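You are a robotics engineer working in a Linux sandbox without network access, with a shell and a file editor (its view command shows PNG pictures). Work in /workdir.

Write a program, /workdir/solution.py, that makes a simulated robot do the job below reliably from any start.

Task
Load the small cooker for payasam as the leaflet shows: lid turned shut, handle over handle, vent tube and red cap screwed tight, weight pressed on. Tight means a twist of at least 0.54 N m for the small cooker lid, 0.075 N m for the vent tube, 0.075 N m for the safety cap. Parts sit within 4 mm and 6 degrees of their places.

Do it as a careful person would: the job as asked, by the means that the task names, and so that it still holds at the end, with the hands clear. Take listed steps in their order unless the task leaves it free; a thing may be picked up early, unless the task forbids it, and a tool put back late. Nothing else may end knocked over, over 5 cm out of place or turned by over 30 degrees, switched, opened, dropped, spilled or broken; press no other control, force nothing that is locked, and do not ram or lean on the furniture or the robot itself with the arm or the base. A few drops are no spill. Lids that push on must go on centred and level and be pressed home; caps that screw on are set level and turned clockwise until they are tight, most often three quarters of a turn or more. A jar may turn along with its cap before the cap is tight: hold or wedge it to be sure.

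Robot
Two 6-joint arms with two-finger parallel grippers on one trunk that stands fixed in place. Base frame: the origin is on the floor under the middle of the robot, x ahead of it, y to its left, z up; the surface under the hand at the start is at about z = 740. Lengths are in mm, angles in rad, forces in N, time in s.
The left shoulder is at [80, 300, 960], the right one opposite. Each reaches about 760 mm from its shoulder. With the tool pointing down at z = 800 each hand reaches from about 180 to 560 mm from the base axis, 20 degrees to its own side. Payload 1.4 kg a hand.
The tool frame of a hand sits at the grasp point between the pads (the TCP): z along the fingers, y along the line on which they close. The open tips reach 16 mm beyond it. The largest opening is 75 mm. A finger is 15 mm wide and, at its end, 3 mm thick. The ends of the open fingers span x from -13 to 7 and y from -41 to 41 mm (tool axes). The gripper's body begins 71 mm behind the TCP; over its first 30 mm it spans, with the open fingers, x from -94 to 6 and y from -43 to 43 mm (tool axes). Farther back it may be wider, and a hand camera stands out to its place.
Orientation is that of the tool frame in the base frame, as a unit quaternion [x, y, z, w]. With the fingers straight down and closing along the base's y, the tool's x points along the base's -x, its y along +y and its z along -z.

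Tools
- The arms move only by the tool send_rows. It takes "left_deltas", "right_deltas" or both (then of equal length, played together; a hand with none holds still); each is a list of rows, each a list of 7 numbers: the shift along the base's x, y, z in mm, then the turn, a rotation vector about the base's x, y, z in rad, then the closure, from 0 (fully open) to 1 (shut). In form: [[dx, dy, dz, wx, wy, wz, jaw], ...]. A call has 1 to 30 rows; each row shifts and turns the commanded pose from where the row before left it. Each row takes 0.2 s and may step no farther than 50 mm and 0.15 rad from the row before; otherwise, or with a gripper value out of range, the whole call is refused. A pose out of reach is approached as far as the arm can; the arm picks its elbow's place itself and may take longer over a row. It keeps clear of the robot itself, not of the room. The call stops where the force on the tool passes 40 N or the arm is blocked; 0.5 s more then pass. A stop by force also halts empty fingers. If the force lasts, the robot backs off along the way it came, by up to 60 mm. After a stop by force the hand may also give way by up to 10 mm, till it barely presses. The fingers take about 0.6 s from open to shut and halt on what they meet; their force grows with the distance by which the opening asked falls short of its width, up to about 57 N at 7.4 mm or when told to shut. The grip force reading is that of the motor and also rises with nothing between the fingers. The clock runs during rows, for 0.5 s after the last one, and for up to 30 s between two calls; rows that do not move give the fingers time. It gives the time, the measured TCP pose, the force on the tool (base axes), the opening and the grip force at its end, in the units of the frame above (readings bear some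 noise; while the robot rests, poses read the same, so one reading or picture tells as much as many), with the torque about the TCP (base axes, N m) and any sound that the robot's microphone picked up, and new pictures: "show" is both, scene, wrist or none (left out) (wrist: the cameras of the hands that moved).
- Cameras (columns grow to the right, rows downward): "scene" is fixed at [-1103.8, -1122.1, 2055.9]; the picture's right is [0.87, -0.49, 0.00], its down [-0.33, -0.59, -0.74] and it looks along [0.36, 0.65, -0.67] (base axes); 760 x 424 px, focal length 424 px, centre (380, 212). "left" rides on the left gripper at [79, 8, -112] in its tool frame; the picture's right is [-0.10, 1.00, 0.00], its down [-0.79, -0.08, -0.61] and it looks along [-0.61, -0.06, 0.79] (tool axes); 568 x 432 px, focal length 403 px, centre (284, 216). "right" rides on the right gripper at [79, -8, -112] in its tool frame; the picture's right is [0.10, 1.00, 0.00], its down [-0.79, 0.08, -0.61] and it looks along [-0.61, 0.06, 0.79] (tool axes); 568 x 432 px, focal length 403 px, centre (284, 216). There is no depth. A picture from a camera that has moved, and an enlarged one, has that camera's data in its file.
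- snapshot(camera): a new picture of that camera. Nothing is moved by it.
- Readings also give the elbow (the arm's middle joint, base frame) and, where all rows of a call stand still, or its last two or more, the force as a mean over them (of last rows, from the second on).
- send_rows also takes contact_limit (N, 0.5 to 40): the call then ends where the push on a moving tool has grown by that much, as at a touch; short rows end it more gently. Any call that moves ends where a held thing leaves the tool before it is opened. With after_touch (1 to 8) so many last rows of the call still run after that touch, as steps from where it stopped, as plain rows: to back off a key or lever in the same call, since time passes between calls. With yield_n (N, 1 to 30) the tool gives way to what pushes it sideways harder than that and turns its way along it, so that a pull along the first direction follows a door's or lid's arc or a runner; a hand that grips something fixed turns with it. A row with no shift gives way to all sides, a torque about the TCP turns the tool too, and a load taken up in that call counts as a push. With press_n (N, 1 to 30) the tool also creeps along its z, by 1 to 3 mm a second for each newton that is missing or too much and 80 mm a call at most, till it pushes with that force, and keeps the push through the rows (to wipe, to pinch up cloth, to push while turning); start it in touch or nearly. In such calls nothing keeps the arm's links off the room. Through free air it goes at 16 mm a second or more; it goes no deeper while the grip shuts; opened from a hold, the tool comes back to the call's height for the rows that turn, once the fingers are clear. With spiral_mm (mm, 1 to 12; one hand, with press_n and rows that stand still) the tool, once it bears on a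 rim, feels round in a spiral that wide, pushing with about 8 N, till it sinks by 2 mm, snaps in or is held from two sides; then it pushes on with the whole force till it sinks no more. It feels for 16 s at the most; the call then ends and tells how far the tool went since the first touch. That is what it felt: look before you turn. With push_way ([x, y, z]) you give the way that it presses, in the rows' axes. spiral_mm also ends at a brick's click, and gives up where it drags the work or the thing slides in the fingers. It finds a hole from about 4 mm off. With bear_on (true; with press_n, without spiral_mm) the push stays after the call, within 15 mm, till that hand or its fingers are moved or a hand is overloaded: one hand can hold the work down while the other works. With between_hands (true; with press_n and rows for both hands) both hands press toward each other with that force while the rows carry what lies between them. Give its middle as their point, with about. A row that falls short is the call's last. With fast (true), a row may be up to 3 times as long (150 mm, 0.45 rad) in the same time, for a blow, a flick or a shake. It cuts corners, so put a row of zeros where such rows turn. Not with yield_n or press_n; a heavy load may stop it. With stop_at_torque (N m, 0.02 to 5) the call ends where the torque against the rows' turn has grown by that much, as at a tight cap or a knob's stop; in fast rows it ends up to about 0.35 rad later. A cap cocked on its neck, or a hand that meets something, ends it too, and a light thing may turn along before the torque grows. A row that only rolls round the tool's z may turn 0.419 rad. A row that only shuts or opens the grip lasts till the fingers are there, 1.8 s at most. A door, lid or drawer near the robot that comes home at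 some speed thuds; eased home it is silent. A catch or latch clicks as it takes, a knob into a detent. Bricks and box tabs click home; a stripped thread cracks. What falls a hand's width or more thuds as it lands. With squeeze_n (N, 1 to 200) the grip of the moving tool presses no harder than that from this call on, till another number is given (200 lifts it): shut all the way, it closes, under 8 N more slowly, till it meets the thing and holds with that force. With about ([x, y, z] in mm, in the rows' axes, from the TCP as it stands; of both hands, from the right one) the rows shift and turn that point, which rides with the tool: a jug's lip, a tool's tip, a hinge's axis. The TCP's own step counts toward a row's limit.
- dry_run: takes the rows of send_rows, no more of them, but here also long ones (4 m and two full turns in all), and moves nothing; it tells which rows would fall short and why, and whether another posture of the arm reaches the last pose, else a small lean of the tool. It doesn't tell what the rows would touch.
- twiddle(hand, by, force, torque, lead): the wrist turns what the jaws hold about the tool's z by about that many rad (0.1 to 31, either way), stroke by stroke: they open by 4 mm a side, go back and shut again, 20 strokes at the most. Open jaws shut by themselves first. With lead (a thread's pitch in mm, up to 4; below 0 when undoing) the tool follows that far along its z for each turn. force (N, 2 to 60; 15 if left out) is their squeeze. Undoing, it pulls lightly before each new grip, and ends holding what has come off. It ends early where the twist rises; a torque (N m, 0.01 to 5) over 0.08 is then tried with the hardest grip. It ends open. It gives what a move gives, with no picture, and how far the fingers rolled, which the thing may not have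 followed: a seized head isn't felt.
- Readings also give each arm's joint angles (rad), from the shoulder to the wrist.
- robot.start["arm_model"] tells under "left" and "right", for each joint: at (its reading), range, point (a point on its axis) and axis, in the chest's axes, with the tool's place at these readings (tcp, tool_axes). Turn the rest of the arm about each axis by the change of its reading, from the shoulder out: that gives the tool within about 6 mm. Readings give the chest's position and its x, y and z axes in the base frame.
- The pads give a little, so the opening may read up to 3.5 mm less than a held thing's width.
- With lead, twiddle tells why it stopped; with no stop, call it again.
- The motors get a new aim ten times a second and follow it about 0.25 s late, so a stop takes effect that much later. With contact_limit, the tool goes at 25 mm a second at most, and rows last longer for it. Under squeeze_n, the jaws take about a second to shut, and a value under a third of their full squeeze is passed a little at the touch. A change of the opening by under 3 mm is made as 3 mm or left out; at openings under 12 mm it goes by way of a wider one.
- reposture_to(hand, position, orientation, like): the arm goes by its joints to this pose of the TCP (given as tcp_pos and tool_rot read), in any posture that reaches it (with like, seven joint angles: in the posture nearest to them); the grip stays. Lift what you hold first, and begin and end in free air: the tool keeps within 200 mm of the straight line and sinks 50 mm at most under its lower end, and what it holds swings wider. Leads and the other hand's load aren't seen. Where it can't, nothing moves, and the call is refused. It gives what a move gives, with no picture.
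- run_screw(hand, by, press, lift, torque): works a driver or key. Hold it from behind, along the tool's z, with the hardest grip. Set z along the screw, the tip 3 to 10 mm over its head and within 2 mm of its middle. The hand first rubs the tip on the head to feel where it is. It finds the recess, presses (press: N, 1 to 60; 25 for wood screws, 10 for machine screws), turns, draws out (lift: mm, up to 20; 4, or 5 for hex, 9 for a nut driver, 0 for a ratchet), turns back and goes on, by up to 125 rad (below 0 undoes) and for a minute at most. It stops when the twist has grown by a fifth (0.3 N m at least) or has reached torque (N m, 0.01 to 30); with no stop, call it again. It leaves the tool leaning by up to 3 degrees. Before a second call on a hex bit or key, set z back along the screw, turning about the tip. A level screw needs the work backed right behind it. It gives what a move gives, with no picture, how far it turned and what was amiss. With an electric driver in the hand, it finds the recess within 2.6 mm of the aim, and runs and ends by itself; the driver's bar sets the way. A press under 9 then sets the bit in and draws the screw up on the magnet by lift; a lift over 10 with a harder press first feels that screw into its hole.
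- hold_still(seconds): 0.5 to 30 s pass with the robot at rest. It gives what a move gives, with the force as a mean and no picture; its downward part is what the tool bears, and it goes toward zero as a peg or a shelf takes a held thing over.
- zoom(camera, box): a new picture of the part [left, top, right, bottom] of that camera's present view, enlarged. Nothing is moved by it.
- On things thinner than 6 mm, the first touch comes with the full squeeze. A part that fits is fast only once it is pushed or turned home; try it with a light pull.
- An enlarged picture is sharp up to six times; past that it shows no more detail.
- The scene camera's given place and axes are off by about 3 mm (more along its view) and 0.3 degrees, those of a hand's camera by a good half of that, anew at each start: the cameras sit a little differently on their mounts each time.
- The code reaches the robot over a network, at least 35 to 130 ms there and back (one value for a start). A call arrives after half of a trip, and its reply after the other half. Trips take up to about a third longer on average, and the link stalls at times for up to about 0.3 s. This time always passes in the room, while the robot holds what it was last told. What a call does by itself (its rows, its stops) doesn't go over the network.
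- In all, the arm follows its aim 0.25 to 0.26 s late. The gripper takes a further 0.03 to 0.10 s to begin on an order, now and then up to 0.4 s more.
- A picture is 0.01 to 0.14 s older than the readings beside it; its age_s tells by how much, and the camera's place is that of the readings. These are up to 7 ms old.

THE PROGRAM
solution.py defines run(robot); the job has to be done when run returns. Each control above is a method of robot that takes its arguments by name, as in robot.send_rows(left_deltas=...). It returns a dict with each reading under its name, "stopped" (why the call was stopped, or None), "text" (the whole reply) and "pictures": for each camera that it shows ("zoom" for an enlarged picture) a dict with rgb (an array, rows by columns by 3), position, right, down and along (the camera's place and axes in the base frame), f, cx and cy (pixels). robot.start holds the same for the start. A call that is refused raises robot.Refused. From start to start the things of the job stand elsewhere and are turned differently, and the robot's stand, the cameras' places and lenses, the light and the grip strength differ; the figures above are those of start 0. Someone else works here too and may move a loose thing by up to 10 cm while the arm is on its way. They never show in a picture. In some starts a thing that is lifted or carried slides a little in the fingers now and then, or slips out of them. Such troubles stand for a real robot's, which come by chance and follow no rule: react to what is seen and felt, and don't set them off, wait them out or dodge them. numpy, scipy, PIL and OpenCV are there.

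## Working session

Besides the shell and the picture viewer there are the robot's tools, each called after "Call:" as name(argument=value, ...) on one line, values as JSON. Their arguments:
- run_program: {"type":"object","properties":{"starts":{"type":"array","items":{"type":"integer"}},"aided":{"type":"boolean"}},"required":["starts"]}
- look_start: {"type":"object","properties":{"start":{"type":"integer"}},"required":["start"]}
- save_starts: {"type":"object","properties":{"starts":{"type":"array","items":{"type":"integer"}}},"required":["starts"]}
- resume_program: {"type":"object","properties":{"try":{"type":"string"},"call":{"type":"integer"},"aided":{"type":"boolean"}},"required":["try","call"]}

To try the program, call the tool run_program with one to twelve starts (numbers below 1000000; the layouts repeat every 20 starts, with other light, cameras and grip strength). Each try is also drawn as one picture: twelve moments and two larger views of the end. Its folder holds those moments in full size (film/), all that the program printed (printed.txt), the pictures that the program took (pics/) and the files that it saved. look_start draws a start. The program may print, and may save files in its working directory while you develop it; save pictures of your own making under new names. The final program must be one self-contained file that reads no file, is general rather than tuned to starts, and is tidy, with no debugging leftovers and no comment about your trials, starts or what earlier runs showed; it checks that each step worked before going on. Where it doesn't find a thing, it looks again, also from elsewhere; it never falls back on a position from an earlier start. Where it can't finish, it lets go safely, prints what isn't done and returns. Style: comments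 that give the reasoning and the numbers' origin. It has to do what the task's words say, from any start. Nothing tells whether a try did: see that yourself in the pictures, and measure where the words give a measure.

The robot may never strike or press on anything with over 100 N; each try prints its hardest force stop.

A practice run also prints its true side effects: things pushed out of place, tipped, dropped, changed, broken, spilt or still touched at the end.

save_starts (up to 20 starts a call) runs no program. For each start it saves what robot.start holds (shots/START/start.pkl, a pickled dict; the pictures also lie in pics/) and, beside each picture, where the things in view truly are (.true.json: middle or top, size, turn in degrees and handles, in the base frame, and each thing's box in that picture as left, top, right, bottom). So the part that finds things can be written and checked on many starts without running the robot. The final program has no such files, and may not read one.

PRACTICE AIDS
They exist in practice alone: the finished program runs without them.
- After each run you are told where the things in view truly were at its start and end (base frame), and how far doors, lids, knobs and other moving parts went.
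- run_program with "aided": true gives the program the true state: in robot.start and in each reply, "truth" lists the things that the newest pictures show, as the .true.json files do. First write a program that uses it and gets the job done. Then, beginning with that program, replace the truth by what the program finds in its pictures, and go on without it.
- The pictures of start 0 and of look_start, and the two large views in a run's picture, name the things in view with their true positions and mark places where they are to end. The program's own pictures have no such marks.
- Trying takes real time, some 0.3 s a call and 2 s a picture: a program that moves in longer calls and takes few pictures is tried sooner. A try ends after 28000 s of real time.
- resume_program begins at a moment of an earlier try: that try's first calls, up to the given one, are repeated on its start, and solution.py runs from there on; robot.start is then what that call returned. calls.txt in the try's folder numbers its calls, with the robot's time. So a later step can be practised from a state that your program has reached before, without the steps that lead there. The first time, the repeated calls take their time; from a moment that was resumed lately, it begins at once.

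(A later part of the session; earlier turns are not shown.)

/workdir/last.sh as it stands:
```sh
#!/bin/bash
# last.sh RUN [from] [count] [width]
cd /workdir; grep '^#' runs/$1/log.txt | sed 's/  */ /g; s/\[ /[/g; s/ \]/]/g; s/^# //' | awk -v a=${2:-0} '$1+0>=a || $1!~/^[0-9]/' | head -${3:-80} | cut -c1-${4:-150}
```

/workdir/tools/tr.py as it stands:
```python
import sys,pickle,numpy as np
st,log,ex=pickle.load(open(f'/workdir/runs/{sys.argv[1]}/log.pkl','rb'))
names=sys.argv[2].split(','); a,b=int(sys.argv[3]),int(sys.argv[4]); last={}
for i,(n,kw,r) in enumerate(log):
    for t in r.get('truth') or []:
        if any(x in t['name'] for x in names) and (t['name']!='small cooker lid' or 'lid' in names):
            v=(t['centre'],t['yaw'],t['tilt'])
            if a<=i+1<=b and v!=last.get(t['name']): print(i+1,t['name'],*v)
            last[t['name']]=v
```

```bash
cd /workdir && for r in 054_start140 054_start141; do echo == $r; ./last.sh $r 0 600 190 | grep -E "TROUBLE|LAND|inspect|nudged|see_|put_in|CHECK|CRASH|regard" | grep -v "inspect.*False\|fit inspect" | cut -c1-180; done; python3 tools/audit.py 054_start140 054_start141
```

```text
== 054_start140
52 CHECKPOINT survey
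83 TROUBLE the fingers did not close on the grid as they should
106 fit regard grid r s0.96 n72 d[1.13 5.26 -9.81] tilt8.8 err[0.61 -1.77 0.41]
108 fit regard grid r s0.96 n72 d[0.1 0.07 -0.1] tilt21.8 err[-0.46 0.23 0.14]
116 fit regard grid r s0.96 n72 d[0.06 0.12 -0.21] tilt21.7 err[-0.28 -1.72 0.63]
127 inspect grid True [-2.41 -0.01 5.67] TRUE[-1.71 -0.55 4.] y126 t0
127 LAND grid tilt22/22 w1.7 f0.2 est[-1.6 -0.5 23.4] true[-0.7 -0.8 23.6] final[-1.4 -1.1 4.] t0 seen[-2.3 -0.8 5.7]
139 nudged grid [2.41 0.01] lag4.0 TRUE[-0.71 -0.55 4.] y126 t0
142 inspect grid True [-2.21 -0.09 5.1] TRUE[-0.71 -0.55 4.] y126 t0
142 CHECKPOINT grid
160 fit regard dal pan r s0.76 n113 d[4.65 1.98 1.53] tilt1.3 err[2.64 -0.98 -0.17]
162 fit regard dal pan r s0.79 n120 d[0.17 1.89 -1.23] tilt8.4 err[4.4 -0.78 0.25]
170 fit regard dal pan r s0.66 n41 d[0.31 -0.36 -0.07] tilt8.5 err[5.3 -1.02 1.62]
180 inspect dal pan True [-0.99 1.78 17.85] TRUE[-0.71 1.45 16.] y-176 t0
180 LAND dal pan tilt8/8 w2.3 f0.9 est[-1.2 -0.3 23.1] true[-3.2 -1.5 23.2] final[-0.6 -1.5 16.] t0 seen[-0.7 -1.9 17.9]
191 nudged dal pan [-0.12 -1.83] lag1.5 TRUE[-0.71 -1.55 16.] y-175 t0
194 inspect dal pan True [-0.74 -0.55 17.92] TRUE[-0.71 -1.55 16.] y-175 t0
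194 CHECKPOINT dal pan
213 fit regard jaggery pan r s0.86 n132 d[6.64 0.29 0.11] tilt1.4 err[2.27 -1.07 0.32]
216 fit regard jaggery pan r s0.82 n131 d[1.5 2.25 -6.23] tilt5.7 err[3.13 -2.22 -0.85]
224 fit regard jaggery pan r s0.70 n93 d[0.36 -0.11 -0.] tilt5.7 err[4.08 -1.09 0.42]
233 inspect jaggery pan True [-1.52 -0.16 48.4] TRUE[-1.71 -0.55 47.] y-179 t0
233 LAND jaggery pan tilt5/5 w2.0 f-1.3 est[1.2 -1.1 51.3] true[1.5 -0.2 51.1] final[1.7 -0.5 47.] t0 seen[1.3 -0.7 48.4]
236 inspect jaggery pan True [-2.37 -0.75 48.22] TRUE[-1.71 -0.55 47.] y-179 t0
236 see_tilt a32 est0.3 [-0. 0.] [-1.95 -0.46 48.22] TRUE[-1.71 -0.55 47.] y-179 t0
236 CHECKPOINT jaggery pan
257 fit regard pan cover r s0.81 n87 d[0.77 0.09 0.26] tilt0.4 err[1.4 -1.87 0.79]
259 fit regard pan cover r s0.78 n83 d[-0.04 -0. -0.24] tilt0.7 err[1.47 -1.71 -0.93]
266 fit regard pan cover r s0.83 n89 d[0.07 0. 0.41] tilt0.3 err[2.23 -1.18 -0.28]
274 inspect pan cover True [-1.83 -1.43 76.64] TRUE[-1.71 -1.55 76.] y84 t0
274 LAND pan cover tilt0/0 w18.5 f3.9 est[-0.7 -2. 76.] true[-1.1 -2.1 76.] final[-1. -2.1 76.] t0 seen[-1.2 -2. 76.6]
274 CHECKPOINT pan cover
292 fit regard gasket r s0.91 n75 d[-0.41 -1.84 1.54] tilt0.7 err[5.74 0.64 0.05]
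295 fit regard gasket r s0.82 n66 d[-0.2 -0.07 0.42] tilt0.4 err[1.9 -1.09 -1.37]
308 inspect gasket True [-0.3 -0.87 116.02] TRUE[0.29 -1.55 115.5] y0 t0
308 LAND gasket tilt1/1 w12.9 f6.8 est[-0.4 0.4 116.4] true[-1.5 -0.7 117.5] final[-1.4 -0.7 115.5] t0 seen[-0.9 0. 116.]
308 CHECKPOINT gasket
== 054_start141
52 CHECKPOINT survey
90 TROUBLE the grid slipped out of the fingers
115 TROUBLE the grid slipped out of the fingers
189 fit regard grid l s0.96 n68 d[-2.89 3.19 -12.37] tilt9.6 err[5.32 1.63 0.34]
192 fit regard grid l s0.96 n68 d[-0.25 -0.15 -0.21] tilt21.2 err[5.01 -0.99 0.18]
200 fit regard grid l s0.90 n64 d[-0.04 -0.14 -0.1] tilt21.5 err[6.58 0.77 0.6]
212 inspect grid True [0.61 4.96 4.39] TRUE[0.29 4.45 4.] y21 t0
212 LAND grid tilt22/22 w1.2 f-0.3 est[-2. 0. 23.] true[-2. -2.7 24.6] final[-2.8 -3.5 4.] t0 seen[-3.4 -3.7 4.4]
223 nudged grid [-0.61 -4.96] lag4.0 TRUE[0.29 3.45 4.] y21 t0
227 inspect grid True [0.91 4.1 5.22] TRUE[0.29 3.45 4.] y21 t0
240 nudged grid [-0.91 -4.1] lag8.2 TRUE[1.29 1.45 4.] y21 t0
244 inspect grid True [1.5 1.92 5.05] TRUE[1.29 1.45 4.] y21 t0
244 CHECKPOINT grid
262 fit regard dal pan r s0.69 n110 d[5.78 -0.03 1.67] tilt0.8 err[5.52 1.39 0.02]
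264 fit regard dal pan r s0.72 n114 d[-0.07 -0.04 0.29] tilt8.3 err[4.5 -2.65 0.08]
271 fit regard dal pan r s0.50 n33 d[-0.01 -0.23 0.2] tilt7.6 err[5.02 -0.61 0.28]
271 fit regard dal pan r s0.52 n34 d[0.03 0.03 0.03] tilt7.7 err[5.07 -0.34 0.11]
271 fit regard dal pan r s0.52 n34 d[-1.7 0.46 0.26] tilt8.6 err[3.33 0.08 0.34]
282 inspect dal pan True [0.61 -0.42 16.63] TRUE[1.29 -0.55 16.] y78 t0
282 LAND dal pan tilt8/8 w3.1 f-0.4 est[0.3 -1.4 22.] true[-2. -1.3 23.2] final[-0.5 -1.3 16.] t0 seen[-0.4 -0.6 16.6]
293 nudged dal pan [0.13 1.38] lag1.5 TRUE[1.29 0.45 16.] y78 t0
297 inspect dal pan True [0.83 0.41 16.76] TRUE[1.29 0.45 16.] y78 t0
297 CHECKPOINT dal pan
320 fit regard jaggery pan r s0.79 n113 d[6.29 1.79 -1.24] tilt0.3 err[4.64 0.9 0.57]
322 fit regard jaggery pan r s0.78 n111 d[-0.02 -0.15 -0.] tilt3.5 err[1.05 0.92 -1.73]
330 fit regard jaggery pan r s0.70 n89 d[-0.08 -0.12 0.21] tilt2.9 err[4.6 0.36 -1.33]
338 inspect jaggery pan True [-0.24 -0.48 48.76] TRUE[1.29 -0.55 47.] y-152 t0
338 LAND jaggery pan tilt3/2 w3.1 f-1.1 est[-0.1 -0.7 48.3] true[0.5 0. 49.] final[1. -0.9 47.] t0 seen[-0.4 -0.4 48.8]
341 inspect jaggery pan True [0.41 0.24 47.94] TRUE[1.29 -0.55 47.] y-152 t0
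341 see_tilt a32 est0.8 [-0.01 -0.] [0.09 -0.12 47.94] TRUE[1.29 -0.55 47.] y-152 t0
341 CHECKPOINT jaggery pan
359 fit regard pan cover r s0.81 n86 d[0.14 -0.61 0.44] tilt1.4 err[4.99 1.25 0.82]
362 fit regard pan cover r s0.80 n84 d[0.08 -0.04 -0.35] tilt0.8 err[3.98 0.14 -1.98]
368 fit regard pan cover r s0.75 n80 d[-0. 0.01 0.23] tilt1.1 err[4.63 0.51 -2.19]
376 inspect pan cover True [-0.12 -1.07 76.39] TRUE[0.29 -1.55 76.] y-144 t0
376 LAND pan cover tilt1/1 w18.5 f0.5 est[-1.1 0.2 76.5] true[1.8 0. 79.] final[1.4 -0.8 76.] t0 seen[0.7 -0.8 76.4]
376 CHECKPOINT pan cover
396 fit regard gasket r s0.87 n80 d[-0.37 0.13 -1.29] tilt0.4 err[5.2 0.8 0.87]
398 fit regard gasket r s0.85 n77 d[0.4 -0.38 -0.06] tilt0.5 err[3.32 -0.27 -3.3]
411 inspect gasket True [0.19 -0.71 116.21] TRUE[1.29 -0.55 115.5] y-130 t0
411 LAND gasket tilt0/1 w13.0 f0.1 est[-0.7 -0.1 116.8] true[-0.2 0.6 117.5] final[-1.2 0.7 115.5] t0 seen[-0.1 0.7 116.2]
411 CHECKPOINT gasket
140 grid0.9/753 dal1.7/774 jagg1.8/805 pan2.3/829 gask1.6/861 lid409.8/769y124 vent300.2/750t90 red281.6/751 weig356.5/752t90
141 grid1.9/753 dal1.4/774 jagg1.4/805 pan1.6/829 gask1.4/861 lid424.7/769y126 vent431.8/754t90 red278.6/751 weig412.0/757t90
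```

Call:
run_program(starts=[142,143,144,145,146,147,156,157], aided=true)

```text
start 142: the program ran to its end; ended at 688 s after 319 calls; force stops 0; side effects: none; picture: runs/055_start142/film.png
truly, at the start (base frame, mm): small cooker middle [445.0, -130.0, 801.0], turned -180.0 degrees; cooker grid middle [549.0, 56.0, 753.0], turned 91.0 degrees; dal pan middle [360.0, -315.0, 762.0], turned 90.0 degrees; jaggery pan middle [497.0, -302.0, 762.0], turned 90.0 degrees; pan cover middle [374.0, 56.0, 758.0], turned -30.0 degrees; rubber gasket middle [467.0, -560.0, 749.0], turned 90.0 degrees; small cooker lid middle [437.0, 308.0, 769.0], turned 144.0 degrees; vent tube middle [616.0, -338.0, 750.0], turned -80.0 degrees; safety cap middle [346.0, -500.0, 751.0], turned 104.0 degrees; whistle weight middle [373.0, -424.0, 756.0], turned -143.0 degrees; green tray middle [435.0, -455.0, 746.0], turned -90.0 degrees; green tray middle [467.0, 195.0, 746.0], turned -89.0 degrees
truly, at the end (base frame, mm): small cooker middle [305.0, -80.0, 801.0], turned 141.0 degrees; pan cover middle [338.0, -107.0, 829.0], turned -140.0 degrees; rubber gasket middle [338.0, -108.0, 861.0], turned -162.0 degrees; small cooker lid middle [437.0, 308.0, 769.0], turned 144.0 degrees; vent tube middle [616.0, -338.0, 750.0], turned -80.0 degrees; safety cap middle [346.0, -500.0, 751.0], turned 104.0 degrees; whistle weight middle [372.0, -422.0, 757.0], turned 128.0 degrees; green tray middle [435.0, -455.0, 746.0], turned -90.0 degrees; green tray middle [467.0, 195.0, 746.0], turned -89.0 degrees

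start 143: the program ran to its end; ended at 808 s after 370 calls; force stops 0; side effects: none; picture: runs/055_start143/film.png
truly, at the start (base frame, mm): small cooker middle [445.0, -80.0, 801.0], turned -180.0 degrees; cooker grid middle [535.0, 119.0, 753.0], turned 87.0 degrees; dal pan middle [358.0, -262.0, 762.0], turned 90.0 degrees; jaggery pan middle [508.0, -261.0, 762.0], turned 90.0 degrees; pan cover middle [376.0, 129.0, 757.0], turned 87.0 degrees; rubber gasket middle [435.0, -501.0, 749.0], turned 90.0 degrees; small cooker lid middle [467.0, 321.0, 769.0], turned -93.0 degrees; vent tube middle [561.0, -349.0, 754.0], turned 112.0 degrees; safety cap middle [485.0, -382.0, 751.0], turned 134.0 degrees; whistle weight middle [389.0, -383.0, 756.0], turned -176.0 degrees; green tray middle [434.0, -401.0, 746.0], turned -90.0 degrees; green tray middle [464.0, 264.0, 746.0], turned -93.0 degrees
truly, at the end (base frame, mm): small cooker middle [312.0, -40.0, 801.0], turned 140.0 degrees; cooker grid middle [346.0, -68.0, 753.0], turned 77.0 degrees; dal pan middle [344.0, -68.0, 774.0], turned 95.0 degrees; jaggery pan middle [344.0, -68.0, 805.0], turned 77.0 degrees; pan cover middle [344.0, -67.0, 829.0], turned 37.0 degrees; rubber gasket middle [345.0, -68.0, 861.0], turned -91.0 degrees; small cooker lid middle [467.0, 321.0, 769.0], turned -93.0 degrees; vent tube middle [560.0, -347.0, 754.0], turned 111.0 degrees; safety cap middle [485.0, -382.0, 751.0], turned 134.0 degrees; whistle weight middle [387.0, -382.0, 757.0], turned 156.0 degrees; green tray middle [434.0, -401.0, 746.0], turned -90.0 degrees; green tray middle [464.0, 264.0, 746.0], turned -93.0 degrees
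Trouble: the dal pan is not where it was.
Trouble: the dal pan is not where it was.

start 144: the program ran to its end; ended at 1030 s after 464 calls; force stops 0; side effects: none; picture: runs/055_start144/film.png
truly, at the start (base frame, mm): small cooker middle [483.0, -162.0, 801.0], turned 180.0 degrees; cooker grid middle [550.0, 33.0, 753.0], turned 92.0 degrees; dal pan middle [410.0, -365.0, 762.0], turned 90.0 degrees; jaggery pan middle [560.0, -365.0, 762.0], turned 90.0 degrees; pan cover middle [390.0, 29.0, 757.0], turned 92.0 degrees; rubber gasket middle [485.0, -605.0, 749.0], turned 90.0 degrees; small cooker lid middle [464.0, 228.0, 769.0], turned -88.0 degrees; vent tube middle [718.0, -436.0, 750.0], turned 152.0 degrees; safety cap middle [353.0, -445.0, 751.0], turned -99.0 degrees; whistle weight middle [421.0, -466.0, 756.0], turned -176.0 degrees; green tray middle [466.0, 171.0, 746.0], turned -88.0 degrees; green tray middle [485.0, -505.0, 746.0], turned -90.0 degrees
truly, at the end (base frame, mm): small cooker middle [345.0, -111.0, 801.0], turned 141.0 degrees; cooker grid middle [378.0, -137.0, 753.0], turned 14.0 degrees; jaggery pan middle [378.0, -138.0, 807.0], turned 53.0 degrees; rubber gasket middle [377.0, -139.0, 861.0], turned -80.0 degrees; small cooker lid middle [464.0, 228.0, 769.0], turned -88.0 degrees; vent tube middle [678.0, -402.0, 750.0], turned 60.0 degrees; safety cap middle [353.0, -445.0, 751.0], turned -99.0 degrees; whistle weight middle [421.0, -466.0, 757.0], turned 152.0 degrees; green tray middle [485.0, -505.0, 746.0], turned -90.0 degrees; green tray middle [466.0, 171.0, 746.0], turned -88.0 degrees

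start 145: the program ran to its end; ended at 680 s after 309 calls; force stops 0; side effects: none; picture: runs/055_start145/film.png
truly, at the start (base frame, mm): small cooker middle [475.0, -120.0, 801.0], turned 0.0 degrees; cooker grid middle [510.0, 59.0, 753.0], turned 88.0 degrees; dal pan middle [364.0, -331.0, 762.0], turned -1.0 degrees; jaggery pan middle [502.0, -315.0, 762.0], turned 91.0 degrees; pan cover middle [350.0, 66.0, 757.0], turned 88.0 degrees; rubber gasket middle [429.0, -556.0, 749.0], turned 91.0 degrees; small cooker lid middle [446.0, 304.0, 769.0], turned 145.0 degrees; vent tube middle [616.0, -420.0, 750.0], turned -162.0 degrees; safety cap middle [319.0, -492.0, 751.0], turned -170.0 degrees; whistle weight middle [467.0, -426.0, 756.0], turned -108.0 degrees; green tray middle [436.0, 203.0, 746.0], turned -92.0 degrees; green tray middle [428.0, -456.0, 746.0], turned -89.0 degrees
truly, at the end (base frame, mm): small cooker middle [305.0, -54.0, 801.0], turned 139.0 degrees; cooker grid middle [336.0, -83.0, 753.0], turned 92.0 degrees; pan cover middle [336.0, -83.0, 829.0], turned 127.0 degrees; rubber gasket middle [337.0, -83.0, 861.0], turned 70.0 degrees; small cooker lid middle [446.0, 304.0, 769.0], turned 145.0 degrees; vent tube middle [616.0, -420.0, 750.0], turned -162.0 degrees; safety cap middle [319.0, -492.0, 751.0], turned -170.0 degrees; whistle weight middle [469.0, -427.0, 756.0], turned -18.0 degrees; green tray middle [428.0, -456.0, 746.0], turned -89.0 degrees; green tray middle [436.0, 203.0, 746.0], turned -92.0 degrees
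Trouble: the left hand was stopped on its way (stopped in row 13 (left hand): the held thing left the tool; the commanded pose is now the measured one).

start 146: the program ran to its end; ended at 677 s after 323 calls; force stops 0; side effects: none; picture: runs/055_start146/film.png
truly, at the start (base frame, mm): small cooker middle [420.0, -177.0, 801.0], turned 178.0 degrees; cooker grid middle [522.0, 6.0, 753.0], turned 91.0 degrees; dal pan middle [360.0, -365.0, 762.0], turned 90.0 degrees; jaggery pan middle [510.0, -365.0, 762.0], turned 90.0 degrees; pan cover middle [362.0, 3.0, 757.0], turned 91.0 degrees; rubber gasket middle [435.0, -605.0, 749.0], turned 90.0 degrees; small cooker lid middle [437.0, 202.0, 769.0], turned -89.0 degrees; vent tube middle [567.0, -447.0, 754.0], turned 124.0 degrees; safety cap middle [383.0, -451.0, 751.0], turned -130.0 degrees; whistle weight middle [271.0, -458.0, 752.0], turned 80.0 degrees; green tray middle [439.0, 145.0, 746.0], turned -89.0 degrees; green tray middle [435.0, -505.0, 746.0], turned -90.0 degrees
truly, at the end (base frame, mm): small cooker middle [307.0, -136.0, 801.0], turned 141.0 degrees; dal pan middle [339.0, -163.0, 774.0], turned 63.0 degrees; pan cover middle [339.0, -163.0, 829.0], turned 92.0 degrees; rubber gasket middle [339.0, -163.0, 861.0], turned -159.0 degrees; small cooker lid middle [437.0, 202.0, 769.0], turned -89.0 degrees; vent tube middle [567.0, -447.0, 754.0], turned 123.0 degrees; safety cap middle [383.0, -451.0, 751.0], turned -130.0 degrees; whistle weight middle [271.0, -458.0, 752.0], turned 80.0 degrees; green tray middle [435.0, -505.0, 746.0], turned -90.0 degrees; green tray middle [439.0, 145.0, 746.0], turned -89.0 degrees
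Trouble: the grid slipped out of the fingers.

start 147: the program ran to its end; ended at 684 s after 321 calls; force stops 0; side effects: none; picture: runs/055_start147/film.png
truly, at the start (base frame, mm): small cooker middle [497.0, -124.0, 801.0], turned -174.0 degrees; cooker grid middle [574.0, 73.0, 753.0], turned 85.0 degrees; dal pan middle [410.0, -315.0, 762.0], turned 90.0 degrees; jaggery pan middle [560.0, -315.0, 762.0], turned 90.0 degrees; pan cover middle [414.0, 87.0, 757.0], turned 85.0 degrees; rubber gasket middle [544.0, -556.0, 749.0], turned -3.0 degrees; small cooker lid middle [511.0, 276.0, 769.0], turned -95.0 degrees; vent tube middle [607.0, -403.0, 754.0], turned -72.0 degrees; safety cap middle [515.0, -439.0, 751.0], turned 170.0 degrees; whistle weight middle [392.0, -513.0, 756.0], turned -59.0 degrees; green tray middle [485.0, -455.0, 746.0], turned -90.0 degrees; green tray middle [506.0, 220.0, 746.0], turned -95.0 degrees
truly, at the end (base frame, mm): small cooker middle [341.0, -47.0, 801.0], turned 141.0 degrees; cooker grid middle [376.0, -73.0, 753.0], turned 105.0 degrees; jaggery pan middle [373.0, -73.0, 805.0], turned 143.0 degrees; pan cover middle [374.0, -74.0, 829.0], turned 35.0 degrees; rubber gasket middle [374.0, -75.0, 861.0], turned 120.0 degrees; small cooker lid middle [511.0, 276.0, 769.0], turned -95.0 degrees; vent tube middle [609.0, -402.0, 754.0], turned 17.0 degrees; safety cap middle [515.0, -439.0, 751.0], turned 170.0 degrees; whistle weight middle [394.0, -512.0, 757.0], turned 31.0 degrees; green tray middle [485.0, -455.0, 746.0], turned -90.0 degrees; green tray middle [506.0, 220.0, 746.0], turned -95.0 degrees

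start 156: the program ran to its end; ended at 604 s after 295 calls; force stops 0; side effects: none; picture: runs/055_start156/film.png
truly, at the start (base frame, mm): small cooker middle [395.0, -132.0, 801.0], turned -178.0 degrees; cooker grid middle [514.0, 56.0, 753.0], turned 85.0 degrees; dal pan middle [320.0, -323.0, 762.0], turned 91.0 degrees; jaggery pan middle [470.0, -319.0, 762.0], turned 91.0 degrees; pan cover middle [305.0, 55.0, 757.0], turned 90.0 degrees; rubber gasket middle [438.0, -525.0, 749.0], turned 9.0 degrees; small cooker lid middle [390.0, 275.0, 769.0], turned 0.0 degrees; vent tube middle [471.0, -399.0, 754.0], turned 103.0 degrees; safety cap middle [221.0, -267.0, 747.0], turned -180.0 degrees; whistle weight middle [281.0, -557.0, 756.0], turned -52.0 degrees; green tray middle [385.0, 195.0, 746.0], turned -90.0 degrees; green tray middle [398.0, -461.0, 746.0], turned -89.0 degrees; cooker leaflet middle [704.0, -133.0, 873.0], turned -86.0 degrees
truly, at the end (base frame, mm): small cooker middle [311.0, -79.0, 801.0], turned 141.0 degrees; jaggery pan middle [342.0, -106.0, 805.0], turned -146.0 degrees; pan cover middle [342.0, -106.0, 829.0], turned 90.0 degrees; rubber gasket middle [344.0, -105.0, 861.0], turned -51.0 degrees; small cooker lid middle [390.0, 275.0, 769.0], turned 0.0 degrees; vent tube middle [473.0, -398.0, 754.0], turned 14.0 degrees; safety cap middle [221.0, -267.0, 747.0], turned -180.0 degrees; whistle weight middle [283.0, -556.0, 757.0], turned 38.0 degrees; green tray middle [398.0, -461.0, 746.0], turned -89.0 degrees; green tray middle [385.0, 195.0, 746.0], turned -90.0 degrees

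start 157: the program ran to its end; ended at 673 s after 303 calls; force stops 0; side effects: none; picture: runs/055_start157/film.png
truly, at the start (base frame, mm): small cooker middle [415.0, -120.0, 801.0], turned 175.0 degrees; cooker grid middle [495.0, 77.0, 753.0], turned 88.0 degrees; dal pan middle [369.0, -310.0, 762.0], turned 83.0 degrees; jaggery pan middle [497.0, -316.0, 762.0], turned 90.0 degrees; pan cover middle [335.0, 83.0, 757.0], turned 88.0 degrees; rubber gasket middle [424.0, -557.0, 749.0], turned 90.0 degrees; small cooker lid middle [422.0, 277.0, 769.0], turned -92.0 degrees; vent tube middle [547.0, -496.0, 754.0], turned 17.0 degrees; safety cap middle [471.0, -428.0, 751.0], turned 115.0 degrees; whistle weight middle [307.0, -461.0, 756.0], turned 43.0 degrees; green tray middle [420.0, 220.0, 746.0], turned -92.0 degrees; green tray middle [423.0, -457.0, 746.0], turned -90.0 degrees
truly, at the end (base frame, mm): small cooker middle [302.0, -53.0, 801.0], turned 141.0 degrees; pan cover middle [336.0, -79.0, 829.0], turned 137.0 degrees; rubber gasket middle [336.0, -79.0, 861.0], turned -168.0 degrees; small cooker lid middle [422.0, 277.0, 769.0], turned -92.0 degrees; vent tube middle [547.0, -498.0, 754.0], turned -73.0 degrees; safety cap middle [471.0, -428.0, 751.0], turned 115.0 degrees; whistle weight middle [309.0, -462.0, 757.0], turned -47.0 degrees; green tray middle [423.0, -457.0, 746.0], turned -90.0 degrees; green tray middle [420.0, 220.0, 746.0], turned -92.0 degrees
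```

```bash
cd /workdir && python3 tools/audit.py runs/../055_start{142,143,144,145,146,147,156,157} 2>/dev/null | cut -c1-90 || true; python3 tools/audit.py 055_start{142,143,144,145,146,147,156,157} | cut -c1-75; for r in 055_start{142,143,144,145,146,147,156,157}; do echo == $r; ./last.sh $r 0 900 190 | grep -E "TROUBLE|LAND|nudged|see_tilt|CRASH" | sed 's/ w[0-9.]* f[-0-9.]*//; s/ est\[[^]]*\]//' | cut -c1-130; done
```

```text
142 grid1.2/753 dal1.5/774 jagg1.9/805 pan0.2/829 gask1.1/861 lid410.4/769y
143 grid1.4/753 dal0.9/774 jagg0.9/805 pan0.8/829 gask0.6/861 lid453.9/769y
144 grid0.9/753 dal0.8/774 jagg0.2/807t2 pan1.6/831t2 gask1.6/861 lid422.3/
145 grid1.6/753 dal2.0/774 jagg2.3/805 pan1.6/829 gask1.0/861 lid387.9/769y
146 grid2.1/753 dal1.2/774 jagg2.4/805 pan1.2/829 gask1.2/861 lid423.9/769y
147 grid2.0/753 dal0.9/774 jagg1.5/805 pan0.2/829 gask1.1/861 lid421.9/769y
156 grid1.6/753 dal1.6/774 jagg2.2/805 pan2.2/829 gask0.9/861 lid380.9/769y
157 grid2.0/753 dal1.2/774 jagg2.0/805 pan1.2/829 gask1.2/861 lid414.4/769y
== 055_start142
109 LAND grid tilt22/22 true[-2.6 -0.1 24.7] final[-4.2 -0.1 4.] t0 seen[-4.4 -0.4 5.3]
121 nudged grid [4.41 0.42] lag4.0 TRUE[-4.18 -0.13 4.] y102 t0
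134 nudged grid [4.03 0.28] lag8.0 TRUE[-3.18 -0.13 4.] y102 t0
148 nudged grid [3.2 0.65] lag10.0 TRUE[-1.18 -0.13 4.] y102 t0
191 LAND dal pan tilt10/10 true[-2.8 -2.3 25.3] final[-1.1 -1.9 16.] t0 seen[-1. -2.4 17.2]
201 nudged dal pan [1.19 -2.14] lag1.5 TRUE[-1.18 0.87 16.] y-157 t0
240 LAND jaggery pan tilt5/4 true[-0.3 -0.9 51.1] final[0.2 -1.9 47.] t0 seen[-0.1 -2. 48.3]
243 see_tilt a33 est0.8 [-0.01 0.01] [0.06 1.6 48.24] TRUE[-0.18 1.87 47.] y122 t0
283 LAND pan cover tilt1/1 true[-0.2 -0.2 78.] final[-0. -0.2 76.] t0 seen[-0.2 0.3 76.1]
318 LAND gasket tilt0/0 true[2.1 -0.2 118.5] final[1.1 -0.2 115.5] t0 seen[1.1 0.1 115.5]
== 055_start143
108 LAND grid tilt17/17 true[-1.9 -0.5 19.4] final[-0.2 2.3 4.] t0 seen[1. 1.5 5.]
146 LAND dal pan tilt10/9 true[-1. -3.2 23.3] final[1. -3. 17.] t1 seen[1.7 -3.4 18.1]
154 TROUBLE the dal pan is not where it was
173 nudged dal pan [3.72 1.52] lag1.5 TRUE[-0.71 -0.55 16.] y95 t0
186 TROUBLE the dal pan is not where it was
284 LAND jaggery pan tilt2/2 true[0.1 -0.5 49.] final[0.8 -0.5 47.] t0 seen[0.8 -0.9 47.2]
289 see_tilt a32 est1.2 [-0.02 -0.01] [-1.21 -0.37 49.25] TRUE[-0.71 -0.55 47.] y77 t0
330 LAND pan cover tilt1/0 true[0.6 0.4 77.] final[0.7 0.4 76.] t0 seen[0.5 1. 76.8]
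368 LAND gasket tilt1/1 true[0.7 1.4 117.5] final[0.1 0.6 115.5] t0 seen[0.6 0.7 116.4]
== 055_start144
181 LAND grid tilt22/22 true[-0.8 -0.7 22.6] final[-0.5 -1.7 4.] t0 seen[-1.2 -1.5 5.3]
218 LAND dal pan tilt8/8 true[-1.8 -0.2 22.2] final[0.1 0.2 16.] t0 seen[0. -0.2 17.4]
255 LAND jaggery pan tilt2/2 true[-3.6 0.4 51.] final[-3. 0.4 49.] t3 seen[-1.4 0.2 49.1]
258 see_tilt a33 est2.5 [0.04 0.02] [-1.66 -1.2 49.99] TRUE[-2.18 -2.13 49.] y53 t3
268 nudged jaggery pan [3.47 2.13] lag1.5 TRUE[-2.18 -1.13 49.] y53 t3
275 see_tilt a32 est2.3 [0.03 0.02] [-1.1 -0.58 49.38] TRUE[-2.18 -1.13 49.] y53 t3
284 nudged jaggery pan [2.82 1.68] lag4.8 TRUE[-1.18 -1.13 49.] y53 t3
291 see_tilt a32 est2.5 [0.04 0.02] [-0.2 0.37 49.32] TRUE[-1.18 -1.13 49.] y53 t3
301 nudged jaggery pan [1.89 0.78] lag6.8 TRUE[-0.18 -0.13 49.] y53 t3
307 see_tilt a32 est2.4 [0.04 0.02] [0.98 0.78 49.4] TRUE[-0.18 -0.13 49.] y53 t3
318 nudged jaggery pan [0.71 0.37] lag7.6 TRUE[1.82 0.87 49.] y53 t3
324 see_tilt a33 est2.4 [0.04 0.02] [2.4 1.6 49.3] TRUE[1.82 0.87 49.] y53 t3
333 nudged jaggery pan [-0.65 -0.55] lag6.8 TRUE[-2.18 -2.13 49.] y53 t3
340 see_tilt a32 est2.4 [0.04 0.02] [-1.09 -1.19 49.4] TRUE[-2.18 -2.13 49.] y53 t3
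351 nudged jaggery pan [2.87 2.18] lag3.2 TRUE[-1.18 -2.13 49.] y53 t3
358 see_tilt a32 est2.5 [0.04 0.02] [-0.66 -0.9 49.45] TRUE[-1.18 -2.13 49.] y53 t3
369 nudged jaggery pan [2.37 2.02] lag6.3 TRUE[-0.18 -1.13 49.] y53 t3
376 see_tilt a32 est2.2 [0.03 0.02] [0.48 0.37 49.18] TRUE[-0.18 -1.13 49.] y53 t3
412 LAND pan cover tilt0/2 true[-0. 1.6 78.] final[0.1 1.6 78.] t2 seen[0.7 0.9 78.1]
447 LAND gasket tilt5/1 true[1.1 -3. 121.5] final[1.5 -3. 119.5] t2 seen[2.2 -2. 118.9]
458 nudged gasket [0.01 2.98] lag1.5 TRUE[-1.18 -1.13 115.5] y-80 t0
== 055_start145
95 TROUBLE the left hand was stopped on its way (stopped in row 13 (left hand): the held thing left the tool; the commanded pose i
133 LAND grid tilt22/22 true[-1.5 -1.3 23.7] final[0.9 -1.3 4.] t0 seen[0. -0.7 4.3]
146 nudged grid [-0.52 -1.59] lag4.0 TRUE[-1.23 -0.99 4.] y92 t0
193 LAND dal pan tilt8/7 true[0.3 1.8 22.2] final[1.3 1.5 16.] t0 seen[1.1 0.2 14.5]
232 LAND jaggery pan tilt4/3 true[1.2 0.1 49.] final[2.3 0.1 47.] t0 seen[2.2 -0. 49.]
236 see_tilt a32 est1.0 [-0.02 -0.] [-1.24 -1.78 47.3] TRUE[-1.23 -1.99 47.] y78 t0
273 LAND pan cover tilt1/0 true[1.4 0. 77.] final[1.6 0. 76.] t0 seen[1.1 0.2 76.9]
308 LAND gasket tilt0/1 true[0.1 1.6 117.5] final[-0.6 0.8 115.5] t0 seen[1.3 0.9 115.8]
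== 055_start146
90 TROUBLE the grid slipped out of the fingers
135 LAND grid tilt22/22 true[-0.1 -1.6 22.6] final[1. -1.9 4.] t0 seen[1. -2.3 4.6]
148 nudged grid [0.42 2.5] lag4.0 TRUE[-0.18 -2.13 4.] y85 t0
191 LAND dal pan tilt8/7 true[0.6 1.1 22.2] final[2.4 0.4 16.] t0 seen[2.7 1.2 17.]
201 nudged dal pan [0.52 1.63] lag1.5 TRUE[-0.18 -0.13 16.] y63 t0
248 LAND jaggery pan tilt2/1 true[-0.4 -2.9 48.] final[0.9 -2.2 47.] t0 seen[-0.3 -1.5 48.1]
251 see_tilt a32 est1.2 [-0.02 0.01] [-0.93 1.16 47.79] TRUE[-2.18 0.87 47.] y-156 t0
287 LAND pan cover tilt1/0 true[0.3 1.1 78.] final[0.5 1.1 76.] t0 seen[0.5 1.1 77.6]
322 LAND gasket tilt1/0 true[1.7 -1.1 120.5] final[1. -0.6 115.5] t0 seen[1.5 -0.7 114.8]
== 055_start147
108 LAND grid tilt22/22 true[-0.8 0.7 23.6] final[-0.4 3.6 4.] t0 seen[-0.8 3.1 4.8]
120 nudged grid [2.32 -2.27] lag4.0 TRUE[-1.18 1.87 4.] y105 t0
163 LAND dal pan tilt8/7 true[0.6 1. 22.2] final[2.1 0.7 16.] t0 seen[5.4 -0.2 14.1]
174 nudged dal pan [6.21 -1.73] lag1.5 TRUE[3.82 -1.13 16.] y156 t0
189 nudged dal pan [-3.75 2.15] lag0.0 TRUE[1.82 -0.13 16.] y156 t0
202 nudged dal pan [-1.91 1.1] lag2.2 TRUE[-0.18 0.87 16.] y156 t0
244 LAND jaggery pan tilt2/1 true[0.7 -0.7 48.] final[1.3 -0.7 47.] t0 seen[1.6 -1.3 49.]
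247 see_tilt a32 est0.9 [-0.01 0.] [-1.16 1.32 47.76] TRUE[-1.18 0.87 47.] y143 t0
286 LAND pan cover tilt0/0 true[-0.3 -1.2 76.] final[0.1 0.2 76.] t0 seen[0.6 0.4 76.8]
319 LAND gasket tilt1/0 true[1.1 -0. 117.5] final[1.1 -0. 115.5] t0 seen[0.8 -0.8 115.1]
== 055_start156
112 LAND grid tilt18/18 true[-2.9 0. 19.4] final[-0.8 -0.8 4.] t0 seen[-1.7 -0.3 5.2]
151 LAND dal pan tilt9/8 true[-0.2 2.3 22.2] final[2. 1.4 16.] t0 seen[2.1 2.2 17.6]
161 nudged dal pan [0.33 2.27] lag1.5 TRUE[-1.18 -1.13 16.] y-25 t0
203 LAND jaggery pan tilt1/1 true[0.5 -2. 48.] final[0.8 -2. 47.] t0 seen[1.2 -1.3 48.1]
206 see_tilt a33 est0.6 [-0.01 0.] [-1.43 -0.65 47.81] TRUE[-2.18 -0.13 47.] y-146 t0
246 LAND pan cover tilt0/0 true[1.9 1. 77.] final[1.9 1. 76.] t0 seen[1.6 1.7 76.4]
281 LAND gasket tilt1/3 true[-3.3 -0.1 119.5] final[-3.2 -0.1 119.5] t2 seen[-3.1 -0.5 119.4]
291 nudged gasket [-1.4 4.87] lag1.5 TRUE[-0.18 0.87 115.5] y-51 t0
== 055_start157
115 LAND grid tilt17/16 true[-2. 0.5 18.4] final[-1.5 1.1 4.] t0 seen[-1.5 1.3 5.2]
153 LAND dal pan tilt8/8 true[-1.5 3.1 23.2] final[0.5 2.8 16.] t0 seen[-0.1 2.8 17.3]
163 nudged dal pan [1.47 -2.04] lag1.5 TRUE[0.82 0.87 16.] y-163 t0
204 LAND jaggery pan tilt3/4 true[1.7 1.3 51.] final[1.9 0.7 47.] t0 seen[1.1 1.7 48.1]
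207 see_tilt a32 est0.8 [-0.01 -0.01] [-0.22 2.23 47.47] TRUE[0.82 1.87 47.] y33 t0
247 LAND pan cover tilt0/0 true[1. -0.6 76.] final[1. -0.6 76.] t0 seen[0.7 0.1 77.2]
281 LAND gasket tilt1/0 true[2.3 2. 122.5] final[2.4 2. 119.5] t2 seen[2.8 1.8 119.8]
295 nudged gasket [0.6 3.27] lag1.5 TRUE[0.82 0.87 115.5] y-168 t0
```

```bash
cd /workdir && python3 tools/tr.py 055_start144 "small cooker,cooker grid,dal pan,jaggery pan" 215 380 | cut -c1-200 | head -50; ./last.sh 055_start144 244 40 170
```

```text
235 jaggery pan [567.0, -365.0, 763.0] 83.0 1
236 jaggery pan [565.0, -367.0, 801.0] 83.0 1
238 jaggery pan [382.0, 28.0, 949.0] 54.0 2
240 jaggery pan [378.0, -141.0, 900.0] 53.0 3
241 jaggery pan [377.0, -141.0, 842.0] 53.0 2
242 jaggery pan [377.0, -139.0, 830.0] 53.0 1
243 jaggery pan [375.0, -140.0, 822.0] 53.0 2
244 jaggery pan [376.0, -140.0, 820.0] 53.0 2
245 jaggery pan [376.0, -140.0, 819.0] 53.0 2
246 jaggery pan [376.0, -140.0, 815.0] 53.0 2
247 jaggery pan [376.0, -140.0, 810.0] 53.0 2
248 jaggery pan [376.0, -140.0, 809.0] 53.0 2
250 jaggery pan [376.0, -140.0, 807.0] 53.0 3
268 jaggery pan [376.0, -139.0, 807.0] 53.0 3
283 dal pan [379.0, -138.0, 774.0] 157.0 0
283 jaggery pan [377.0, -139.0, 807.0] 53.0 3
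284 dal pan [379.0, -137.0, 774.0] 157.0 0
300 jaggery pan [378.0, -138.0, 807.0] 53.0 3
301 cooker grid [377.0, -137.0, 753.0] 13.0 0
301 dal pan [380.0, -137.0, 774.0] 157.0 0
317 cooker grid [378.0, -137.0, 753.0] 14.0 0
317 dal pan [381.0, -137.0, 774.0] 157.0 0
317 jaggery pan [379.0, -138.0, 807.0] 53.0 3
318 dal pan [382.0, -136.0, 774.0] 158.0 0
318 jaggery pan [380.0, -137.0, 807.0] 53.0 3
332 dal pan [380.0, -138.0, 774.0] 158.0 0
332 jaggery pan [378.0, -139.0, 807.0] 53.0 3
333 dal pan [378.0, -139.0, 774.0] 158.0 0
333 jaggery pan [376.0, -140.0, 807.0] 53.0 3
350 jaggery pan [377.0, -140.0, 807.0] 53.0 3
351 dal pan [379.0, -139.0, 774.0] 158.0 0
368 dal pan [379.0, -138.0, 774.0] 158.0 0
368 jaggery pan [377.0, -139.0, 807.0] 53.0 3
369 dal pan [380.0, -138.0, 774.0] 158.0 0
369 jaggery pan [378.0, -139.0, 807.0] 53.0 3
244 lower 0.5 [-0.3 0.3 -1.6]
245 fit regard jaggery pan r s0.84 n102 d[-0.55 0.02 0.43] tilt1.8 err[3.41 2.16 0.23]
245 fit fit_large body r s0.33 n21 d[2.64 1.05 -1.9] tilt0.0 
248 lower 1.7 [-1.7 -1. 8.6]
255 fit fit_large cooker r s0.78 n184 d[-0.68 1.08 -0.47] tilt0.0 err[1.43 0.58 -0.47]
255 fit inspect jaggery pan r s0.56 n110 d[-0.97 -1.03 2.09] tilt0.4 err[2.65 1.68 0.09]
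255 fit inspect jaggery pan r s0.58 n115 d[-4.46 -0.78 6.42] tilt6.5 err[-0.85 1.93 4.42]
255 inspect jaggery pan True [-0.97 -1.03 49.09] TRUE[-2.18 -2.13 49.] y53 t3
255 LAND jaggery pan tilt2/2 w2.6 f8.4 est[-0.6 0. 48.9] true[-3.6 0.4 51.] final[-3. 0.4 49.] t3 seen[-1.4 0.2 49.1]
258 fit fit_large body r s0.55 n113 d[0.96 -0.03 0.35] tilt0.0 
258 fit inspect jaggery pan r s0.74 n179 d[-2.35 -1.37 2.99] tilt2.5 err[2.23 1.32 0.99]
258 fit inspect jaggery pan r s0.78 n188 d[-2.55 -1.57 3.34] tilt2.8 err[2.02 1.11 1.34]
258 inspect jaggery pan True [-2.35 -1.37 49.99] TRUE[-2.18 -2.13 49.] y53 t3
258 see_tilt a33 est2.5 [0.04 0.02] [-1.66 -1.2 49.99] TRUE[-2.18 -2.13 49.] y53 t3
263 fit nudge jaggery pan r s0.48 n99 d[0.31 1.08 0.29] tilt2.5 err[3.23 2.56 1.27]
266 lower 1.0 [0.1 0. 1.1]
268 nudged jaggery pan [3.47 2.13] lag1.5 TRUE[-2.18 -1.13 49.] y53 t3
272 fit fit_large cooker r s0.82 n190 d[-0.71 0.03 -0.24] tilt0.0 err[1.68 0.58 -0.24]
272 fit inspect jaggery pan r s0.54 n103 d[-0.66 -0.44 2.14] tilt0.4 err[3.2 1.27 0.14]
272 fit inspect jaggery pan r s0.54 n102 d[-0.44 -0.29 2.28] tilt0.7 err[3.42 1.42 0.28]
272 inspect jaggery pan True [-0.66 -0.44 49.14] TRUE[-2.18 -1.13 49.] y53 t3
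275 fit fit_large body r s0.60 n124 d[0.53 -0.89 1.22] tilt0.0 
275 fit inspect jaggery pan r s0.75 n183 d[-1.54 -0.72 2.38] tilt2.3 err[2.86 0.11 0.38]
275 fit inspect jaggery pan r s0.77 n189 d[-1.7 -0.92 2.65] tilt2.5 err[2.69 -0.09 0.65]
275 inspect jaggery pan True [-1.54 -0.72 49.38] TRUE[-2.18 -1.13 49.] y53 t3
275 see_tilt a32 est2.3 [0.03 0.02] [-1.1 -0.58 49.38] TRUE[-2.18 -1.13 49.] y53 t3
279 fit nudge jaggery pan r s0.48 n99 d[-0.12 2.64 -0.13] tilt2.3 err[3.18 2.88 0.25]
282 lower 1.4 [2.5 1.2 -0.4]
284 nudged jaggery pan [2.82 1.68] lag4.8 TRUE[-1.18 -1.13 49.] y53 t3
288 fit fit_large cooker r s0.84 n197 d[-1.04 1.04 -0.6] tilt0.0 err[1.18 0.73 -0.6]
288 fit inspect jaggery pan r s0.55 n105 d[0.23 0.61 2.28] tilt0.3 err[2.6 2.47 0.28]
288 fit inspect jaggery pan r s0.61 n117 d[-2.38 1. 5.69] tilt4.9 err[-0.02 2.86 3.69]
288 inspect jaggery pan True [0.23 0.61 49.28] TRUE[-1.18 -1.13 49.] y53 t3
291 fit fit_large body r s0.64 n130 d[0.72 -0.63 0.59] tilt0.0 
291 fit inspect jaggery pan r s0.79 n201 d[-0.63 0.14 2.32] tilt2.5 err[2.45 1.37 0.32]
291 fit inspect jaggery pan r s0.80 n202 d[-0.72 0.09 2.45] tilt2.6 err[2.36 1.32 0.45]
291 inspect jaggery pan True [-0.63 0.14 49.32] TRUE[-1.18 -1.13 49.] y53 t3
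291 see_tilt a32 est2.5 [0.04 0.02] [-0.2 0.37 49.32] TRUE[-1.18 -1.13 49.] y53 t3
296 fit nudge jaggery pan r s0.51 n105 d[1.49 0.85 0.58] tilt2.5 err[4.38 2.45 0.9]
299 lower 0.9 [-0.6 -0.3 0.2]
```

```bash
cd /workdir && sed -n 60,191p src/45_space.py; for r in 054_start14{0,1} 055_start{142,143,144,145,146,147,156,157}; do ./last.sh $r 0 900 190 | grep -A1 "fit regard" | grep -B1 "fit fit_large body" | grep -v "^--" | paste - - | awk -v r=${r:9} '{print r,$1,$4,$5,$6,$7,$8; for(i=9;i<=NF;i++) if($i=="body"){printf "      "; for(j=i+2;j<=NF;j++) printf "%s ",$j; print ""}}' | paste - - ; done | grep -v gasket | awk 'NR%1==0' | cut -c1-110 | grep -v "n[0-9][0-9][0-9] d\|n[5-9][0-9] d"
```

```text
        self.corners = np.concatenate([solid.corners() for solid in solids])

    @property
    def place(self):
        return self.T[:3, 3]

    @property
    def yaw(self):
        return bearing(self.T[:3, 0])


ROOMY = 30.0  # more clearance than this is not worth telling apart
# The table, and the robot's own platform, trunk and shoulders as dry_run outlines them.
FIXTURES = [Thing("table", [Box((0, 1200), (-1200, 1200), (640, TABLE))], at()),
            Thing("robot", [Box((-100, 165), (-478, 478), (700, 873)), Box((-100, 80), (-100, 100), (700, 1600))], at()),
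            *(Thing("shoulder", [Ring(0, 52, -110, 50)], pose(p=point)) for point in SHOULDER.values())]
# Where a hand waits. Pointing straight down at this height, its wrist would be at its stop.
PARKED = {side: pose(Ry(-15 * DEG) @ DOWN, (300, y, 1010)) for side, y in (("left", 400), ("right", -430))}


def arm_balls(hand, q):
    elbow, pitch, wrist = links(hand.side, q)
    return np.stack([wrist] + [pitch + (elbow - pitch) * share for share in (0, 0.25, 0.5, 0.75, 1)], -2)


def clearance(hand, poses, things, opening=None, load=None):
    """For each tool pose the least distance of arm, hand and load from the things.

    load holds the points of a carried thing in the tool frame.
    """
    balls = hand_balls(hand.width if opening is None else opening)
    if load is not None:
        balls = np.vstack([balls, np.pad(load, ((0, 0), (0, 1)))])
    flat = poses.reshape(-1, 4, 4)
    points = np.concatenate([apply(flat, balls[:, :3]), arm_balls(hand, hand.joints_for(flat))], 1)
    radii = np.concatenate([balls[:, 3], np.full(6, 45.0)])
    least = np.full(len(flat), ROOMY)
    low, high = (points - radii[:, None]).min(1) - ROOMY, (points + radii[:, None]).max(1) + ROOMY
    for thing in things + FIXTURES:
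        corners = apply(thing.T, thing.corners)
        near = ((low < corners.max(0)) & (high > corners.min(0))).all(1)
        if near.any():
            least[near] = np.minimum(least[near], (distance(thing.solids, thing.T, points[near]) - radii).min(1))
    return least.reshape(poses.shape[:-2])


def arm_things(hand):
    """An arm where it is now, as obstacles for the other."""
    places = np.vstack([arm_balls(hand, hand.joints), apply(hand.tool, [[-5, 0, -25], [-44, 0, -90], [70, 0, -120]])])
    return [Thing("arm", [Ring(0, 55, -55, 55)], pose(hand.tool[:3, :3], place)) for place in places]


def hidden_by(things):
    """A test of which points of a shape lie behind the things."""
    def hidden(view, points):
        sight, blocked = unit(view.eye - points), np.zeros(len(points), bool)
        for thing in things:
            # Each line of sight is tried over the stretch where it is at the thing's height.
            heights = apply(thing.T, thing.corners)[:, 2]
            low, high = (np.maximum((z - points[:, 2]) / np.maximum(sight[:, 2], 0.1), 4) for z in (heights.min(), heights.max()))
            ray = points + sight * np.linspace(low, high, 60)[..., None]
            blocked |= distance(thing.solids, thing.T, ray).min(0) < 0.5
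        return blocked
    return hidden


def merit(hand, ways, things, need, ample=10.0, **grip):
    """How good each of the ways (a stack of pose sequences) is: 1 for ample room and reach, -inf if it fails."""
    margin = hand.margin(ways).min(-1)
    room = np.full(margin.shape, -np.inf)
    reached = margin > 0.04
    if reached.any():
        room[reached] = clearance(hand, ways[reached], things, **grip).min(-1)
    good = 0.4 * np.minimum(margin / 0.25, 1) + 0.6 * np.minimum((room - need) / (ample - need), 1)
    return np.where(room >= need, good, -np.inf)


def by_joints(hand, A, B):
    a, b = hand.joints_for(A), hand.joints_for(B)
    n = int(np.abs(b - a).max() / 0.07) + 1
    return hand.tool_at(a + (b - a) * np.arange(1, n + 1)[:, None] / n)


def lifted(hand, T, z):
    """T raised to the height z and drawn in toward the shoulder as far as the reach demands."""
    inward = unit((SHOULDER[hand.side] - T[:3, 3]) * [1, 1, 0])
    options = shifted(raised(T, max(0, z - T[2, 3])), inward * np.arange(0, 300, 15)[:, None])
    reached = hand.margin(options) > 0.06
    return options[reached.argmax()] if reached.any() else T


def route(hand, goal, things, load=None, upright=None):
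    """Legs of a free way from the present pose to goal.

    upright is a direction in the tool frame that has to keep pointing up. Long ways lead over the
    cooker's height where they can, since things may have been moved since they were seen.
    """
    start, things = hand.tool, things + arm_things(hand.rig.other(hand))
    ends = np.array([start, goal])
    at_ends = clearance(hand, ends, things, load=load).min() - 1, hand.margin(ends).min() - 0.01

    def fits(leg, need, margin):
        return (hand.margin(leg).min() > margin and clearance(hand, leg, things, load=load).min() >= need
                and (upright is None or angle_between(leg[:, :3, :3] @ upright, UP).max() < 25 * DEG))

    def aside(T):
        """T stepped aside to where there is most room to rise, as from under the cooker's flange."""
        options = shifted(T, 35 * heading(np.arange(8) * np.pi / 4))
        room = np.min([clearance(hand, raised(options, height), things, load=load) for height in range(0, 121, 30)], 0)
        return options[np.where(hand.margin(options) > 0.04, room, -np.inf).argmax()]

    def detours():
        if norm(gap(start, goal)[0]) < 130:
            yield []
        for z in (915, 960, 1010):
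            up, over = lifted(hand, start, z), lifted(hand, goal, z)
            yield from ([up, over], [raised(start, 25), up, over, raised(goal, 25)], [up], [over])
        yield []
        for out, back in (aside(start), goal), (start, aside(goal)), (aside(start), aside(goal)):
            yield from ([out, lifted(hand, out, z), lifted(hand, back, z), back] for z in (915, 960, 1010))
        yield from ([lifted(hand, start, z), PARKED[hand.side], lifted(hand, goal, z)] for z in (915, 1010, 0))

    for wanted in np.minimum([(22, 0.05), (22, 0.01), (4, 0.01)], at_ends):  # room in mm, and margin of the joints
        for stops in detours():
            legs = []
            for A, B in zip([start] + stops, stops + [goal]):
                legs.append(next((leg for leg in (line(A, B, 25.0, 0.08), by_joints(hand, A, B)) if fits(leg, *wanted)), None))
                if legs[-1] is None:
                    break
            else:
                return legs
    raise Trouble(f"no free way for the {hand.side} hand")
140 170 dal pan r s0.66 n41	      s0.48 n39 d[1.01 1.56 -0.08] tilt0.0 
141 271 dal pan r s0.52 n34	      s0.40 n23 d[-0.04 1.33 -1.15] tilt0.0 
142 172 dal pan r s0.67 n112	      s0.57 n41 d[-0.44 4.17 -1.96] tilt0.0 
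142 180 dal pan r s0.47 n42	      s0.42 n20 d[0.68 0.01 -1.51] tilt0.0 
143 137 dal pan r s0.47 n49	      s0.41 n24 d[3.02 1.76 -1.66] tilt0.0 
144 208 dal pan r s0.51 n47	      s0.42 n36 d[4.01 -2.43 -0.18] tilt0.0 
144 245 jaggery pan r s0.84 n102	      s0.33 n21 d[2.64 1.05 -1.9] tilt0.0 
145 181 dal pan r s0.28 n31	      s0.39 n20 d[1.94 0.41 -1.11] tilt0.0 
146 181 dal pan r s0.40 n49	      s0.48 n41 d[0.81 3.98 -0.77] tilt0.0 
146 230 jaggery pan r s0.64 n92	      s0.70 n48 d[-0.64 1.77 -2.34] tilt0.0 
146 238 jaggery pan r s0.60 n58	      s0.49 n40 d[1.98 1.57 -0.4] tilt0.0 
147 152 dal pan r s0.51 n44	      s0.38 n19 d[1.28 1.17 -1.07] tilt0.0 
147 235 jaggery pan r s0.81 n87	      s0.51 n48 d[3.44 -1.08 -0.18] tilt0.0 
156 141 dal pan r s0.65 n52	      s0.40 n36 d[1.3 2.61 0.49] tilt0.0 
156 193 jaggery pan r s0.69 n59	      s0.42 n28 d[-0.09 1.19 -1.37] tilt0.0 
157 194 jaggery pan r s0.76 n101	      s0.44 n48 d[1.84 1.93 -0.22] tilt0.0 
```

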